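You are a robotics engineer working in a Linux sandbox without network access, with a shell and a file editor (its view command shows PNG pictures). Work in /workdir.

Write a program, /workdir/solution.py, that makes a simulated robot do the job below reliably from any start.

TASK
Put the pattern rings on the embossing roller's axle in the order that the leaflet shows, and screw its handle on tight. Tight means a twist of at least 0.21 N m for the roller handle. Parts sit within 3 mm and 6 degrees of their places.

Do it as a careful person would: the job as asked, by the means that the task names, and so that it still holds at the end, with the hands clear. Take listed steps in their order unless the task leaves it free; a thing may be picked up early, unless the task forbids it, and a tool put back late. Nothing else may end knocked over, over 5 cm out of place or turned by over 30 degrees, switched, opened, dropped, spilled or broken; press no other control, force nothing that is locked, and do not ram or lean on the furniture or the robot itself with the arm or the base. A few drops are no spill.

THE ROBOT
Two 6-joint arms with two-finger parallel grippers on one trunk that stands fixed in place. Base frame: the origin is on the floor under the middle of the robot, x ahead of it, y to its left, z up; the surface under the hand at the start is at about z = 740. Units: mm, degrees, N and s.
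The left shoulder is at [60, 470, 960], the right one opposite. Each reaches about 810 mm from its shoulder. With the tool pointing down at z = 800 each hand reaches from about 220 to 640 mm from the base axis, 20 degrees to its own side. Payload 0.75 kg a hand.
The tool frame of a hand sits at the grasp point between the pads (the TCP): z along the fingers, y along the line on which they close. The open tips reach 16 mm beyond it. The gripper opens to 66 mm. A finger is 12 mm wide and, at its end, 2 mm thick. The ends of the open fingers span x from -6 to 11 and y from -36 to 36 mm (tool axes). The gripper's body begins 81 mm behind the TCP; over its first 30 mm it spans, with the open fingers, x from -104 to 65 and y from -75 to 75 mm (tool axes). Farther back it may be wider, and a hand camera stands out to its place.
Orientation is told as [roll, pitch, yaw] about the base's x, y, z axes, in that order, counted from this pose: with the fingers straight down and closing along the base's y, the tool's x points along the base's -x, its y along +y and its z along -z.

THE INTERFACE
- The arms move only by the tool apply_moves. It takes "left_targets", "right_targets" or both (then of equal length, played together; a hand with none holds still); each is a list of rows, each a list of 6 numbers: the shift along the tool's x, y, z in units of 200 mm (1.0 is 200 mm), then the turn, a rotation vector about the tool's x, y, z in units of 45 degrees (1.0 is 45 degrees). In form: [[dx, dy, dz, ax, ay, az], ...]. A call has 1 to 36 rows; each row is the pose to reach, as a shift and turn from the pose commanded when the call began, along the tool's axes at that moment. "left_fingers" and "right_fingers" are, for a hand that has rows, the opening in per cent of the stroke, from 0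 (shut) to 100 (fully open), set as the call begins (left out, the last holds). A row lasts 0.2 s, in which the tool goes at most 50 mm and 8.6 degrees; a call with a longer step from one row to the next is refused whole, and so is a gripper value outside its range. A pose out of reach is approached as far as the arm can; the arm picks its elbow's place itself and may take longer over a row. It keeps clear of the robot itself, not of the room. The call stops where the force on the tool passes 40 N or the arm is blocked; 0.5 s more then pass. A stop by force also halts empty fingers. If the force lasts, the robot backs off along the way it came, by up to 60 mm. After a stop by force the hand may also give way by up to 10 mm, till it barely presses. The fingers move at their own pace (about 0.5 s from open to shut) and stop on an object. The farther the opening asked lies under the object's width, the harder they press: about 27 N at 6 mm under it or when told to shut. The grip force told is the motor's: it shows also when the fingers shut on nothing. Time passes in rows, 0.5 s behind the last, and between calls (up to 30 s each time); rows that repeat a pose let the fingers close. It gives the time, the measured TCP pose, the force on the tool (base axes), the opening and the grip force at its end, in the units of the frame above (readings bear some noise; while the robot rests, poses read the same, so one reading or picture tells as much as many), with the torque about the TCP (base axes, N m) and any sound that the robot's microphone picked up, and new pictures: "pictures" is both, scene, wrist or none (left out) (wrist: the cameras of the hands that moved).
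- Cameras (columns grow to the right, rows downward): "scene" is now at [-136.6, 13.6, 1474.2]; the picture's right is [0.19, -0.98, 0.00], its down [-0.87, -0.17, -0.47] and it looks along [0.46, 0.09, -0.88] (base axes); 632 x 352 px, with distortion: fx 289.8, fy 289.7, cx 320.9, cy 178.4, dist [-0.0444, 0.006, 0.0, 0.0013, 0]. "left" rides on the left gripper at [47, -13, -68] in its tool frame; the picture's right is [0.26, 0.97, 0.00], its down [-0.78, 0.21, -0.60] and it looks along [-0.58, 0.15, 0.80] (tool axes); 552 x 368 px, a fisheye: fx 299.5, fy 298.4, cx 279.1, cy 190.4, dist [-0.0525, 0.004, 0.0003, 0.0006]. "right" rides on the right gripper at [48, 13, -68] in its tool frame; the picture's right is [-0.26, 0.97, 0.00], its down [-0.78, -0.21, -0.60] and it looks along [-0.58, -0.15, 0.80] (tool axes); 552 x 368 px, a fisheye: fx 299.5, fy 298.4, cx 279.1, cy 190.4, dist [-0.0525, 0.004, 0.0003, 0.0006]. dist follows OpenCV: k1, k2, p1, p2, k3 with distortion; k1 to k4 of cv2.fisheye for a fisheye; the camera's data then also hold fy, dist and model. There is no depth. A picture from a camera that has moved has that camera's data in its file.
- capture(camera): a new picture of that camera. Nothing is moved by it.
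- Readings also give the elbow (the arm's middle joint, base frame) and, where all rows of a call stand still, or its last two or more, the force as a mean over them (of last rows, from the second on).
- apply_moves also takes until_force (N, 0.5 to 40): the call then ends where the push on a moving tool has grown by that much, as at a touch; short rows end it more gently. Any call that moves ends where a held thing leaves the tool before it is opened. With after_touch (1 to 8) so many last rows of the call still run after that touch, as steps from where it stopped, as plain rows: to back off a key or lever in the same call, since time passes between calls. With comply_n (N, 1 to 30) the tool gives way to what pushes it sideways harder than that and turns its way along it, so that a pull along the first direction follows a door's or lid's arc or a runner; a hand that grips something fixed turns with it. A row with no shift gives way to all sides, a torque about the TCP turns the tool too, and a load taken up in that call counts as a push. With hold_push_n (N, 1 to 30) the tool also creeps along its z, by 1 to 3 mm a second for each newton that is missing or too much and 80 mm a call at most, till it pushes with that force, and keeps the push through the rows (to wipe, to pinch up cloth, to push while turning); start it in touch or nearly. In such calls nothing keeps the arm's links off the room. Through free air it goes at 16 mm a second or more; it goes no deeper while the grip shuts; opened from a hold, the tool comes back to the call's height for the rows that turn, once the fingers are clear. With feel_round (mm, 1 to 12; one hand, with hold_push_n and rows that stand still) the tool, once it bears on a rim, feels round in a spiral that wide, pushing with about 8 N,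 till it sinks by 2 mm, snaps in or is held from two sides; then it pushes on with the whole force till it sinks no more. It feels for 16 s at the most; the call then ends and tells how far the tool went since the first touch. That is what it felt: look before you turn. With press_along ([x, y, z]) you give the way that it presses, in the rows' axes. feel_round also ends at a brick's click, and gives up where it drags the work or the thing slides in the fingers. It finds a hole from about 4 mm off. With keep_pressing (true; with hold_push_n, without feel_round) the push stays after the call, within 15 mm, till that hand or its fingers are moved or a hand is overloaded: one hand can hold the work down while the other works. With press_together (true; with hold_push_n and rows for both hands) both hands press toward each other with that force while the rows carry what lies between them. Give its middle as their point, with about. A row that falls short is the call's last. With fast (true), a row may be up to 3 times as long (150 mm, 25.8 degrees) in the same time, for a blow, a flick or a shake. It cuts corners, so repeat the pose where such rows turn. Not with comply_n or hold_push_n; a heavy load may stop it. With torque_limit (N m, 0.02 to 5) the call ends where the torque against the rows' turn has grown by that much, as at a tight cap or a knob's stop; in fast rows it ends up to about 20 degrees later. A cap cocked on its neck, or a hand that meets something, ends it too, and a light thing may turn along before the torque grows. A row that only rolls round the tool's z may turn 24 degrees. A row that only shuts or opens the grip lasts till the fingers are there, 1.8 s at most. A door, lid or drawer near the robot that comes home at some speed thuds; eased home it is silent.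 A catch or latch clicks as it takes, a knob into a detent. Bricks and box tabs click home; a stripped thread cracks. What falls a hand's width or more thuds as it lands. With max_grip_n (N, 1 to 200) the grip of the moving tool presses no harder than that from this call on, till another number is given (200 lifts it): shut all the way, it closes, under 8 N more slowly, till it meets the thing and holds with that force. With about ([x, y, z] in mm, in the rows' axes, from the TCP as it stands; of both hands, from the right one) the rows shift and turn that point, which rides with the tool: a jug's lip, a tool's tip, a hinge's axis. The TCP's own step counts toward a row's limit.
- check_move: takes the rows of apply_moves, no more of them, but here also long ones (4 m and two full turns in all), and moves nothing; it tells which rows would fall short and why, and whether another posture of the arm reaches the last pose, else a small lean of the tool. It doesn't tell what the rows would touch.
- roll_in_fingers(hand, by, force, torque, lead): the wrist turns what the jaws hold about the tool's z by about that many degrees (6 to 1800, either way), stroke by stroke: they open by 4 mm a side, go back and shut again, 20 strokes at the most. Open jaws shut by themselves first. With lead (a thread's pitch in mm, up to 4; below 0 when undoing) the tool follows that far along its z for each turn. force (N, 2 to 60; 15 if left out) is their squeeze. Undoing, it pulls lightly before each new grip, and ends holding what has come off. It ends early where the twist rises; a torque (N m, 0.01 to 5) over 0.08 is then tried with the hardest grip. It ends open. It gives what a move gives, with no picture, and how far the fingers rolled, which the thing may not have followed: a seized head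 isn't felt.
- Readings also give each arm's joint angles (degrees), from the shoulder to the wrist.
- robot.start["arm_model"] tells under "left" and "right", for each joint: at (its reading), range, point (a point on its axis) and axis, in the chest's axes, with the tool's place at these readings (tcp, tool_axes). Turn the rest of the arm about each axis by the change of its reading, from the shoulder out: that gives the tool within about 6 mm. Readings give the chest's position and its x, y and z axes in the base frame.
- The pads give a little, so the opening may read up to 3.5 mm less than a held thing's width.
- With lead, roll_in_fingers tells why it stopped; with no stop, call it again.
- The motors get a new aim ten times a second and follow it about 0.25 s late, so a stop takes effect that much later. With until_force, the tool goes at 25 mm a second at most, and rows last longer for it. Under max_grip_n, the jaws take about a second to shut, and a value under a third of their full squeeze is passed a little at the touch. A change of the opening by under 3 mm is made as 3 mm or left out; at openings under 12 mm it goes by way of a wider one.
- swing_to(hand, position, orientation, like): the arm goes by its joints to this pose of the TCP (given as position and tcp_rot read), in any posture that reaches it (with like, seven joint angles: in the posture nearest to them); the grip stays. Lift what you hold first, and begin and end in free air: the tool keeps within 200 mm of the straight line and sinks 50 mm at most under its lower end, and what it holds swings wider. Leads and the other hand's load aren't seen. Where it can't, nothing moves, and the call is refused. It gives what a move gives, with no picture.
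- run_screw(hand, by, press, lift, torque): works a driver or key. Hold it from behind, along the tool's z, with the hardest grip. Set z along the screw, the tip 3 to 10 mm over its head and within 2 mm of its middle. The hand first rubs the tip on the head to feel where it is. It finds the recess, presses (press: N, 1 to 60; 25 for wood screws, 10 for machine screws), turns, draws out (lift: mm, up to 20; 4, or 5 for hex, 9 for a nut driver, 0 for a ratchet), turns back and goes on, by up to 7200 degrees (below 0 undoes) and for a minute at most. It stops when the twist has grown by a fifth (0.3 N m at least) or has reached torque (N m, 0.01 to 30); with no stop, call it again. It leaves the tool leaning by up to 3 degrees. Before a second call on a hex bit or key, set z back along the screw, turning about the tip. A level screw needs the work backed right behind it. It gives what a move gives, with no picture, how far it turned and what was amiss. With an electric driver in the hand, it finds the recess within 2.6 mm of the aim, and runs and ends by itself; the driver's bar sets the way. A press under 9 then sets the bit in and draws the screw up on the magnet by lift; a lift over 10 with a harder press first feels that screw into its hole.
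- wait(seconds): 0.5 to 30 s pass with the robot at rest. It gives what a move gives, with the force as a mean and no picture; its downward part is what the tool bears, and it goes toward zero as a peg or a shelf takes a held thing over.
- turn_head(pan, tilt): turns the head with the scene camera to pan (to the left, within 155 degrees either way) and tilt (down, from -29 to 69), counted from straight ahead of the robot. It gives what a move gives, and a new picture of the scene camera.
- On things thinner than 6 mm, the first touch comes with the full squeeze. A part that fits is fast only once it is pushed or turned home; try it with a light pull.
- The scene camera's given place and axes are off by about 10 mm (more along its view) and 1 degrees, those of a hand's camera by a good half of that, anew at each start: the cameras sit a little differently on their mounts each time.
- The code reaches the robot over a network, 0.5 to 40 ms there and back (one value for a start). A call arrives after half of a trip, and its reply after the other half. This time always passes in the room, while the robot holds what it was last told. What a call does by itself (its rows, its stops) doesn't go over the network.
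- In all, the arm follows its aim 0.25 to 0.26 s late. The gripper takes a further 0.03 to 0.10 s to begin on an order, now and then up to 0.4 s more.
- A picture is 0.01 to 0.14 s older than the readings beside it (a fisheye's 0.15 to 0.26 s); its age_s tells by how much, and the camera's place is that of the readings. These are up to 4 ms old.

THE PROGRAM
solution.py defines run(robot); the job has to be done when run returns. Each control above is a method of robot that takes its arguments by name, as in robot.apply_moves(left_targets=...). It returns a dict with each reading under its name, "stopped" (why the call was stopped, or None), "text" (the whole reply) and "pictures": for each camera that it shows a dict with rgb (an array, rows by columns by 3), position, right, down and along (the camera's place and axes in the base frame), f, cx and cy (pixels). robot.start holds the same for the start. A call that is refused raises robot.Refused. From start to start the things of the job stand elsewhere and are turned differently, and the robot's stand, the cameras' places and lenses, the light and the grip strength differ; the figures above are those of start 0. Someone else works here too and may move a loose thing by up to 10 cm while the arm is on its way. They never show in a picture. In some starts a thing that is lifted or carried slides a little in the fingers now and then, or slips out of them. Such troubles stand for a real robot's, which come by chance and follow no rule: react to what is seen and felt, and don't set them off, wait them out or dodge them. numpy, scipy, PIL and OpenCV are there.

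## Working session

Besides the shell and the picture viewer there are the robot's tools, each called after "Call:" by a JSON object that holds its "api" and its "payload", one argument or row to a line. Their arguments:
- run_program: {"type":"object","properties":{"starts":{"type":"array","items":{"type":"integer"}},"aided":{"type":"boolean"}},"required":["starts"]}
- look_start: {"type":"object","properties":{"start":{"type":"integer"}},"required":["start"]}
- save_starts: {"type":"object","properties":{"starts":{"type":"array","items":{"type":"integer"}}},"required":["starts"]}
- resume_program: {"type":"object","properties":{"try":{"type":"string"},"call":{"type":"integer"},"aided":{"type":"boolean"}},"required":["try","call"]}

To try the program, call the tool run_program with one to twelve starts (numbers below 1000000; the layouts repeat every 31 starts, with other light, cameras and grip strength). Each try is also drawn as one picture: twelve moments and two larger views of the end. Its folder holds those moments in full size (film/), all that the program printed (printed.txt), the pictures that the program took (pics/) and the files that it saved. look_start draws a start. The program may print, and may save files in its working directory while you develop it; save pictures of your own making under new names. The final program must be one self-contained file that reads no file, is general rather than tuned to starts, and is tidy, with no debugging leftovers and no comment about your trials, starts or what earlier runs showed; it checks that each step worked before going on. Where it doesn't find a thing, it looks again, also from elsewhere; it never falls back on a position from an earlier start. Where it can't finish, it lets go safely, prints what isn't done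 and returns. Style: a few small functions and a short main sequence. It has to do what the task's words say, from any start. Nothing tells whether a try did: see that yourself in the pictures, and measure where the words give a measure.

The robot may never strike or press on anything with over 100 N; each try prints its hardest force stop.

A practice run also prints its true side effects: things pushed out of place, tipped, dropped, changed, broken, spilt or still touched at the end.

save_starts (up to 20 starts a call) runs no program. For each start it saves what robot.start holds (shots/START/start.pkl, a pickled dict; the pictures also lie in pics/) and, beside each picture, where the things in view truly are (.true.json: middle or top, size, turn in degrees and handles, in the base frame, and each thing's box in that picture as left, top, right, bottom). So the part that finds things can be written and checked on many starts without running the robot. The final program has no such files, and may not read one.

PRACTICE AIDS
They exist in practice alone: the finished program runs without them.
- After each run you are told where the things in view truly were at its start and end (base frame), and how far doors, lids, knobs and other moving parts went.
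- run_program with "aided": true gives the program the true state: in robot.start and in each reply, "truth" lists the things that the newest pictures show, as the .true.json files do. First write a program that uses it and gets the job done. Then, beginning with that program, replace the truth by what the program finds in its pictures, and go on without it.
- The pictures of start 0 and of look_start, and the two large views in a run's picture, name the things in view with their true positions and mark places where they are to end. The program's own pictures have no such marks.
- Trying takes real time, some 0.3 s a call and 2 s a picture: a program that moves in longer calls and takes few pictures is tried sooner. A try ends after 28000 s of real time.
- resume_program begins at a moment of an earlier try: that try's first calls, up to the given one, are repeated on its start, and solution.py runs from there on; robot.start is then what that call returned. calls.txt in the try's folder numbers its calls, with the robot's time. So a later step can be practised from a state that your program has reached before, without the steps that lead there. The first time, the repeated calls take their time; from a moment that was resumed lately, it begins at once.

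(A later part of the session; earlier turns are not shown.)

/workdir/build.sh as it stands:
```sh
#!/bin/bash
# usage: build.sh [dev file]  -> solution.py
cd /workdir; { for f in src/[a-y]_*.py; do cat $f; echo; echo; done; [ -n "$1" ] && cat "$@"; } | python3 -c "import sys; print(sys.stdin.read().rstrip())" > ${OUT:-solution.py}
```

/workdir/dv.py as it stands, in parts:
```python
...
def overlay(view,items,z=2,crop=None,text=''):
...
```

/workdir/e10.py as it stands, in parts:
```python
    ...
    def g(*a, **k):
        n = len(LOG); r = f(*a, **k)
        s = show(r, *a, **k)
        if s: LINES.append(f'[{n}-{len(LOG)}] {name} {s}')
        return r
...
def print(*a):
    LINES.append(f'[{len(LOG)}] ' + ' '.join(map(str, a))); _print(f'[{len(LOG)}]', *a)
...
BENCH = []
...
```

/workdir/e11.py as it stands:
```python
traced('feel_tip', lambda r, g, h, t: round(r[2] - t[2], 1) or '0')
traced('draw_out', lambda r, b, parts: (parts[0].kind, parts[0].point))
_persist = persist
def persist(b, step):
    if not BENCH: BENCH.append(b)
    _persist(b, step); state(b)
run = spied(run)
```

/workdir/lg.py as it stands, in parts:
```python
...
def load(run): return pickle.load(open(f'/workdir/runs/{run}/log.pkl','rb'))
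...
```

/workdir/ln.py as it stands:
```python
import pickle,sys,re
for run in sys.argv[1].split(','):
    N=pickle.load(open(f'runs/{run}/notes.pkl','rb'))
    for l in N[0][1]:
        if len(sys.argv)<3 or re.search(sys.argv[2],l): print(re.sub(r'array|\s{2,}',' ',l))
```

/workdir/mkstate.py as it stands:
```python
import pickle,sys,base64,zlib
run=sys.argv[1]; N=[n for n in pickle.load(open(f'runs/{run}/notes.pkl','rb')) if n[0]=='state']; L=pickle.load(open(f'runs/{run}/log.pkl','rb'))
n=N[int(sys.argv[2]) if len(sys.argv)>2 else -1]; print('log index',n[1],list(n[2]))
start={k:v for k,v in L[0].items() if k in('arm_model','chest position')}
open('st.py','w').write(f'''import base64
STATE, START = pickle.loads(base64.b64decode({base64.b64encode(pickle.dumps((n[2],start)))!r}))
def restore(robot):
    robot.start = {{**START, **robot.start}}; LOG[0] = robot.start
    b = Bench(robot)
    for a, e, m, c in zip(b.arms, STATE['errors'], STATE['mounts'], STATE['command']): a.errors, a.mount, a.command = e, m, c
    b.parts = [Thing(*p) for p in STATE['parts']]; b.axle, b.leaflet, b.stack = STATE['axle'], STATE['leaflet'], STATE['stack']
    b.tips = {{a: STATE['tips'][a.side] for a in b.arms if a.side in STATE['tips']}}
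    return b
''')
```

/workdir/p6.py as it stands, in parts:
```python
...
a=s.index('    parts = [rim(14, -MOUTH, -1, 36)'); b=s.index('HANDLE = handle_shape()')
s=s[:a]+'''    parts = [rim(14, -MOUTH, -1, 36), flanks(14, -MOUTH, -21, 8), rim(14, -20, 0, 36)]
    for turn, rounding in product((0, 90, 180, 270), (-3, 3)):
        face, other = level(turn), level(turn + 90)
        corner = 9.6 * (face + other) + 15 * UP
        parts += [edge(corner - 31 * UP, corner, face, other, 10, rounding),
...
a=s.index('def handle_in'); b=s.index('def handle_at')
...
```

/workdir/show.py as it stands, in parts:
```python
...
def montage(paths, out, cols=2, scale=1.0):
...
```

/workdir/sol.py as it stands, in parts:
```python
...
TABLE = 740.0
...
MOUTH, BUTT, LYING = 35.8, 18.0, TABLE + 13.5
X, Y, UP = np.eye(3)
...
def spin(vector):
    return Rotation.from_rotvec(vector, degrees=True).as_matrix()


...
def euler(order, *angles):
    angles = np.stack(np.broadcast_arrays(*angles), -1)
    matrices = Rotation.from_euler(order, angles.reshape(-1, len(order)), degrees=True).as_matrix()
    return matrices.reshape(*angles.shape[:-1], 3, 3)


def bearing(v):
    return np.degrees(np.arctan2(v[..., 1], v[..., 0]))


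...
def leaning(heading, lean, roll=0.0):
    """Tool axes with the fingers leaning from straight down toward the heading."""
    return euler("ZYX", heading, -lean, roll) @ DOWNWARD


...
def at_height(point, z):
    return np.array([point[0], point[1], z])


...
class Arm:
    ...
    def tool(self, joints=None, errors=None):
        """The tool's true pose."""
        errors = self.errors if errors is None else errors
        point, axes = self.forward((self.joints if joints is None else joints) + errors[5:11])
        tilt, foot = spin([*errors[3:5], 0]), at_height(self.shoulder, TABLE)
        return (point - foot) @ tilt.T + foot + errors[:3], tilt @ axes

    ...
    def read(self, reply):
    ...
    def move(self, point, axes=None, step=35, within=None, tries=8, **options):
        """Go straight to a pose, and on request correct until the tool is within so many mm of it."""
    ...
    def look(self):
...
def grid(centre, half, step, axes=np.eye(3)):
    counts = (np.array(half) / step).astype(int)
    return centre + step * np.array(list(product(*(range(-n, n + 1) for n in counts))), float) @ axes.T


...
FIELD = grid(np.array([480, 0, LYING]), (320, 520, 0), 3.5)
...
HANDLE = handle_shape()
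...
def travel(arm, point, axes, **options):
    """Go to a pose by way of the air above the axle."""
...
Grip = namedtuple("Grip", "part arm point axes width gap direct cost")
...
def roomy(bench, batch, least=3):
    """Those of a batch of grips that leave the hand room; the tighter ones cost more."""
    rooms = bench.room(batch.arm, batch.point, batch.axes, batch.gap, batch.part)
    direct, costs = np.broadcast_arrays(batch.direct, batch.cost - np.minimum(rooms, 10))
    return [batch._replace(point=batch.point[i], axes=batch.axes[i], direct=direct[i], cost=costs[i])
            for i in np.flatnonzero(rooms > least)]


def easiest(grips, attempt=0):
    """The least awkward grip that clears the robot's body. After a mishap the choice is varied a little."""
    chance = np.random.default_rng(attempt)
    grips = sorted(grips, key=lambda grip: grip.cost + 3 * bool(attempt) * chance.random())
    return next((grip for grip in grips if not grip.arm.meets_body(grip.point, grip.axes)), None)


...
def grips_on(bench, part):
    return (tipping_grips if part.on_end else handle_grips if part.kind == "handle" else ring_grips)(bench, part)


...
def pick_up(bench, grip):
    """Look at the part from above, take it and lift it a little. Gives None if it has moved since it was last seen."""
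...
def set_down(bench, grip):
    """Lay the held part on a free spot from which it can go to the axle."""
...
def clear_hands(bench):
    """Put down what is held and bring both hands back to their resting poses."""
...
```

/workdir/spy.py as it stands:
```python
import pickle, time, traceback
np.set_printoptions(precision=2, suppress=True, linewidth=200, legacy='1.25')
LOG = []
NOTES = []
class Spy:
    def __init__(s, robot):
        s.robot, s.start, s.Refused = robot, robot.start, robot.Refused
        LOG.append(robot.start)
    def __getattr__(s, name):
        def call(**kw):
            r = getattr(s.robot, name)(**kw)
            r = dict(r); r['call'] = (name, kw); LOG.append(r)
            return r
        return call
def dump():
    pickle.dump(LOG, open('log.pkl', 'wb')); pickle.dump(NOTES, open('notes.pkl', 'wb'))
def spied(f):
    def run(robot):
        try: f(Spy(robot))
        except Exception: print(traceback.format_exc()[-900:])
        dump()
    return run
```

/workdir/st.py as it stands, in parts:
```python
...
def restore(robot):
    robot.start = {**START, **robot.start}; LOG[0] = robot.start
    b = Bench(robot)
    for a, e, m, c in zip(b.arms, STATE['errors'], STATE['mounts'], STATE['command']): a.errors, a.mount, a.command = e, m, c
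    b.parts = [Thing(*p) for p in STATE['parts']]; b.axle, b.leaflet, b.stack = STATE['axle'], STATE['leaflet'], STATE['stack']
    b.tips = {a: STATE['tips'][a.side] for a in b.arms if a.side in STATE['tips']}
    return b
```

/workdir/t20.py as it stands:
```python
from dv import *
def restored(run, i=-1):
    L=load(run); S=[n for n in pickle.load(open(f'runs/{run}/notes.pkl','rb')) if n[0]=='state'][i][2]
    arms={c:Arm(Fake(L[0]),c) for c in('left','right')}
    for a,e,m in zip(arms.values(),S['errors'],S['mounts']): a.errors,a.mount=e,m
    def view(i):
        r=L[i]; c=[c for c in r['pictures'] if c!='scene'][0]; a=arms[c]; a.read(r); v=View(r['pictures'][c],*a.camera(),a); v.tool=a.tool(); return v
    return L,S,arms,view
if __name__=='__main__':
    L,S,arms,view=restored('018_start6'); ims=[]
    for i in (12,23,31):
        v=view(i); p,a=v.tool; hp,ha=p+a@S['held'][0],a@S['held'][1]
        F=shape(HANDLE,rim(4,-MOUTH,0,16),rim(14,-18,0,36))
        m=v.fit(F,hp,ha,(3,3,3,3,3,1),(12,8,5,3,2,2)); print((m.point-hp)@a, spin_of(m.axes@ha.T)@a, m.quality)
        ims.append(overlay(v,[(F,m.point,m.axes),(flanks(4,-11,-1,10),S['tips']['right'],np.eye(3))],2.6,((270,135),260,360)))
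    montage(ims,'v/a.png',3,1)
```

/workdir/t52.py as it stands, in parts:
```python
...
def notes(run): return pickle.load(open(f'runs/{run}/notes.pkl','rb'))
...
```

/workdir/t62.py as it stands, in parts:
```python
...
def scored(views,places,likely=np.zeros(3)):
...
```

```bash
cd /workdir && python3 mkstate.py 041_start310021 -2 && python3 - <<'EOF'
import pickle
L=pickle.load(open('runs/041_start310021/log.pkl','rb'))
N=[n for n in pickle.load(open('runs/041_start310021/notes.pkl','rb')) if n[0]=='state'][-2]
i=N[1]; print(i, L[i]['clock'], sum(1 for r in L[1:i+1]), L[i]['call'][0])
for l in open('runs/041_start310021/calls.txt').read().split('\n')[i-4:i+3]: print(l)
EOF
cat > e25.py <<'EOF'
def stand_it(b):
    part = b.parts[0]
    grip = pick_up(b, easiest(g for g in grips_on(b, part) if g.width < 30)); set_down(b, grip)
    for _ in range(3):
        ways = []
        axes = leaning(bearing(part.axes[:, 2]) + np.array([0]), 45)
        for arm in b.arms: ways += roomy(b, Grip(part, arm, part.point - 5 * axes[..., 2], axes, 26, 44, False, 0))
        if not ways:
            print('no way', part.point, part.axes[:, 2]); g = easiest(g for g in grips_on(b, part) if g.direct); g = pick_up(b, g)
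            if g:
                sw = euler('Z', bearing(part.point - g.arm.shoulder) - bearing(part.axes[:, 2])); g.arm.move(part.point + sw @ (g.point - part.point) + 45 * UP, sw @ g.axes); g.arm.move(part.point + sw @ (g.point - part.point), within=1.5); g.arm.grip(44); part.axes = sw @ part.axes; g.arm.move(g.arm.tool()[0] + 45 * UP); b.held = None
            continue
        grip = pick_up(b, easiest(ways))
        if grip: break
    arm, ways = grip.arm, []
    spot = np.array([340, 170, TABLE + BUTT]); turns = np.arange(-120, 121, 15)
    swings = euler('Z', bearing(spot - arm.shoulder) + turns + 90 - bearing(grip.axes[:, 1])) @ spin(90 * grip.axes[:, 1])
    there = easiest(roomy(b, grip._replace(point=spot + swings @ (grip.point - part.point), axes=swings @ grip.axes, cost=abs(turns) / 150)))
    travel(arm, there.point + 20 * UP, there.axes); arm.move(there.point + 0.5 * UP, step=8, within=2, tries=2); arm.grip(55); arm.move(there.point + 60 * UP); b.held = None
    print('stood', [t for t in arm.look() and arm.reply.get('truth', []) if 'handle' in t['name']])
def job(robot):
    b = restore(robot); BENCH.append(b)
    stand_it(b)
    persist(b, add_handle); clear_hands(b)
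run = spied(job)
EOF
./build.sh spy.py e10.py e11.py st.py e25.py
```

```text
log index 314 ['errors', 'mounts', 'command', 'parts', 'axle', 'leaflet', 'tips', 'stack']
314 490.9 314 apply_moves
311 488.1 s apply_moves
312 489.1 s apply_moves
313 490.2 s apply_moves
314 490.9 s apply_moves
315 491.0 s check_move
316 492.1 s apply_moves
317 495.8 s apply_moves
```

Call:
{"api": "resume_program", "payload": {
  "try": "041_start310021",
  "call": 314,
  "aided": true
}}

```text
start 310021: the program ran to its end; ended at 1038 s after 230 calls; force stops 0; side effects: none; picture: runs/044_start310021/film.png
truly, at the start (base frame, mm): guide ring middle [471.0, 86.0, 744.0], turned 137.0 degrees; spacer ring middle [502.0, -216.0, 745.0], turned -79.0 degrees; fluted ring middle [538.0, 234.0, 744.0], turned -23.0 degrees; ribbed ring middle [433.0, -106.0, 747.0], turned 69.0 degrees; beaded ring middle [286.0, 193.0, 745.0], turned -161.0 degrees; quilted ring middle [409.0, 172.0, 751.0], turned 2.0 degrees; beaded ring middle [366.0, -273.0, 745.0], turned 106.0 degrees; ribbed ring middle [370.0, 245.0, 747.0], turned 34.0 degrees; fluted ring middle [351.0, -189.0, 744.0], turned 0.0 degrees; spacer ring middle [313.0, 60.0, 745.0], turned -40.0 degrees; guide ring middle [520.0, -91.0, 744.0], turned 23.0 degrees; roller handle middle [389.0, 75.0, 754.0], turned -123.0 degrees; roller axle middle [440.0, 10.0, 845.0], turned -90.0 degrees; pink macaron box inner wall middle [362.0, -388.0, 741.0], turned to 0.0 degrees (shut 90.0, open 0.0); pink macaron box wall top middle [362.0, -415.0, 741.0], turned to -0.0 degrees (shut 90.0, open 0.0)
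truly, at the end (base frame, mm): guide ring middle [440.0, 10.0, 925.0], turned -174.0 degrees; spacer ring middle [440.0, 10.0, 916.0], turned -40.0 degrees; fluted ring middle [440.0, 10.0, 906.0], turned -30.0 degrees; ribbed ring middle [440.0, 11.0, 837.0], turned 95.0 degrees; beaded ring middle [440.0, 10.0, 850.0], turned 179.0 degrees; quilted ring middle [440.0, 11.0, 866.0], turned 10.0 degrees; beaded ring middle [440.0, 10.0, 882.0], turned 143.0 degrees; ribbed ring middle [440.0, 10.0, 894.0], turned 38.0 degrees; fluted ring middle [439.0, 10.0, 825.0], turned 27.0 degrees; guide ring middle [440.0, 10.0, 806.0], turned 35.0 degrees; roller handle middle [440.0, 10.0, 957.0], turned -106.0 degrees; heart topper middle [344.0, 485.0, 796.0], turned -90.0 degrees; sugar rose middle [292.0, 460.0, 781.0], turned -90.0 degrees; short pillar middle [396.0, 460.0, 796.0], turned -90.0 degrees; sugar rose middle [292.0, 510.0, 781.0], turned -90.0 degrees; short pillar middle [396.0, 510.0, 796.0], turned -90.0 degrees
truly, parts that move: pink macaron box inner wall turns from 90 (shut) to 0 (open) degrees: 0 at the start, 0 to 0 on the way, 0 at the end; pink macaron box wall top turns from 90 (shut) to 0 (open) degrees: -0 at the start, -0 to -0 on the way, -0 at the end; pink macaron box right front ear turns from 90 (shut) to 0 (open) degrees: -0 at the start, -0 to -0 on the way, -0 at the end; pink macaron box front wall turns from 90 (shut) to 0 (open) degrees: -0 at the start, -0 to -0 on the way, -0 at the end; pink macaron box left front ear turns from 90 (shut) to 0 (open) degrees: -0 at the start, -0 to -0 on the way, -0 at the end
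[41] stood []
[51] Trying again: the handle part is not where it was
```

```bash
cd /workdir && python3 ln.py 044_start310021 && python3 - <<'EOF'
import pickle
L=pickle.load(open('runs/044_start310021/log.pkl','rb'))
last=None
for i,r in enumerate(L):
    for t in r.get('truth',[]) or []:
        if t['name']=='roller handle' and r.get('pictures'):
            c=[round(x) for x in t['centre']]
            if c!=last: print(i,c,t.get('size'),end=' | ')
            last=c
print([i for i,r in enumerate(L) if r.get('pictures')])
EOF
```

```text
[2-12] pick_up ('handle', 'left', False, 0.0, 'lean', 30, 'shift',  ([-0.71, 0.02]), 'w', 24.9)
[12-20] set_down ('handle',  ([257.5 , 110. , 753.75]))
[21-33] pick_up ('handle', 'left', False, -10.0, 'lean', 45, 'shift',  ([-0.24, 0.22]), 'w', 24.9)
[41] stood []
[42-46] pick_up ('handle', 'left', True, -9.0, 'lean', 0, 'shift', None, 'w', 44.1)
[51] Trying again: the handle part is not where it was
[89-99] pick_up ('handle', 'left', False, -10.0, 'lean', 45, 'shift',  ([-2.01, -0.77]), 'w', 25.2)
[99-107] set_down ('handle',  ([257.5, 110. , 753.5]))
[108-113] pick_up ('handle', 'left', True, -9.0, 'lean', 0, 'shift', None, 'w', 44.1)
[114-120] pick_up ('handle', 'left', True, -9.0, 'lean', 0, 'shift',  ([-0.62, -0.13]), 'w', 24.9)
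[125-125] handle_at ( ([ 0.59, -0.56, -0.1 ]),  ([-0.13, 0.52, 0. ]), 0.82)
[133-133] axle_in (3,  ([-0.58, -0.19]))
[133-133] handle_at ( ([ 0.4 , -0.57, 0.47]),  ([-0.16, 0.74, 0. ]), 0.83)
[133-137] feel_tip 2.0
[137-141] dab ('handle',  ([0., 0., 0.]), -7.1)
[220-220] seated (True, [0, 0, 7, 17, 19, 20, 20, 19, 20, 19])
0 [389, 75, 754] [28.0, 28.0, 54.0] | 24 [251, 121, 754] [28.0, 28.0, 54.0] | 50 [382, 235, 767] [28.0, 28.0, 54.0] | 112 [257, 110, 754] [28.0, 28.0, 54.0] | 124 [377, 69, 1038] [28.0, 28.0, 54.0] | 127 [441, 12, 975] [28.0, 28.0, 54.0] | 129 [439, 9, 974] [28.0, 28.0, 54.0] | 132 [440, 11, 975] [28.0, 28.0, 54.0] | 219 [440, 10, 957] [28.0, 28.0, 54.0] | [0, 5, 24, 40, 45, 50, 61, 63, 66, 68, 70, 72, 76, 78, 81, 83, 85, 87, 92, 112, 115, 124, 127, 129, 132, 219]
```

```bash
cd /workdir && cat > t67.py <<'EOF'
from t62 import *
from t20 import restored
L,S,arms,view=restored('044_start310021',-1); ims=[]
for i in (40,45,50,92,112):
    v=view(i); o=scored([v],grid(at_height(v.tool[0],LYING),(130,130,0),3.5)); print(i,v.tool[0],[(round(s,2),m and m.point) for s,m in o])
    m=max(o,key=lambda x:x[0])[1]
    ims.append(overlay(v,[(HANDLE,m.point,m.axes)] if m else [],1,None,str(i)))
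V=[view(i) for i in (61,63,66,68,70,72,76,78,81,83,85,87)]; print([(round(s,2),m and m.point) for s,m in scored(V,FIELD)])
montage(ims,'v/a.png',3,1)
EOF
python3 t67.py
```

```text
40 [338.75 162.54 821.57] [(0.33, array([347.49, 178.38, 753.53])), (0.43, array([342.99, 173.73, 775.81])), (0.42, array([339.12, 171.73, 758.01]))]
45 [261.26 115.66 804.61] [(0.51, array([342.6 , 168.73, 753.52])), (0.27, array([306.29,  73.01, 775.83])), (0.77, array([339.62, 170.82, 758.14]))]
50 [342.22 171.44 805.86] [(0.33, array([228.59, 265.62, 753.51])), (0.09, array([203.64,  72.15, 775.63])), (0, None)]
92 [396.07 236.06 805.45] [(0.69, array([392.16, 228.52, 753.55])), (0.53, array([399.  , 253.85, 775.81])), (0.91, array([391.18, 233.53, 758.57]))]
112 [263.68 109.93 802.69] [(0.75, array([256.94, 106.25, 753.37])), (0.37, array([276.15, 113.82, 775.7 ])), (0.26, array([220.91,  24.97, 757.93]))]
[(0.8, array([393.97, 238.42, 753.51])), (0.53, array([384.43, 218.84, 775.85])), (0.86, array([392.29, 234.42, 758.  ]))]
```

View /workdir/v/a.png

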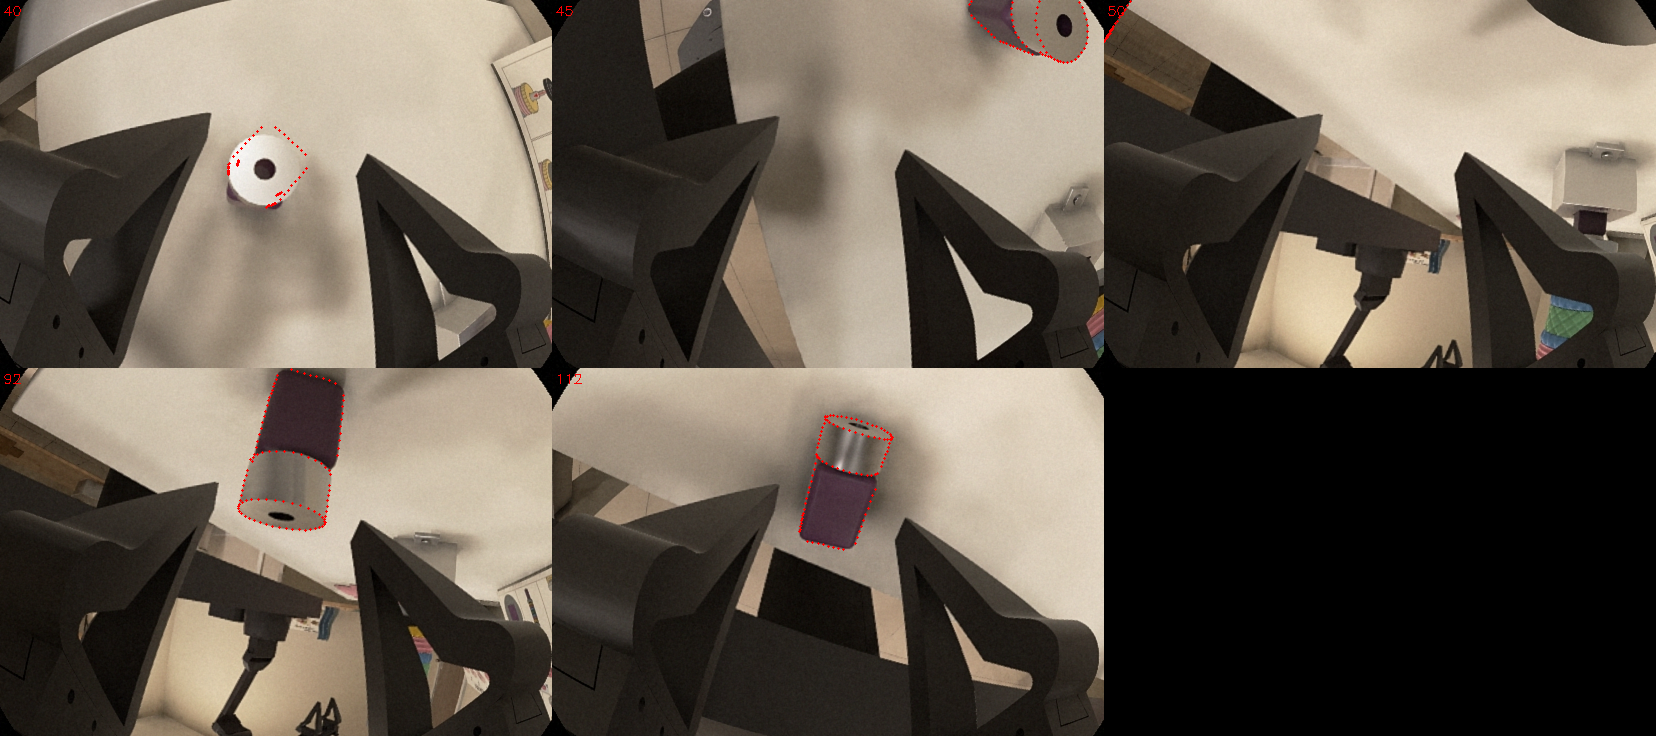

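```bash
cd /workdir && ./build.sh spy.py e10.py e11.py && python3 -c "import solution" && echo ok
```

```text
ok
```

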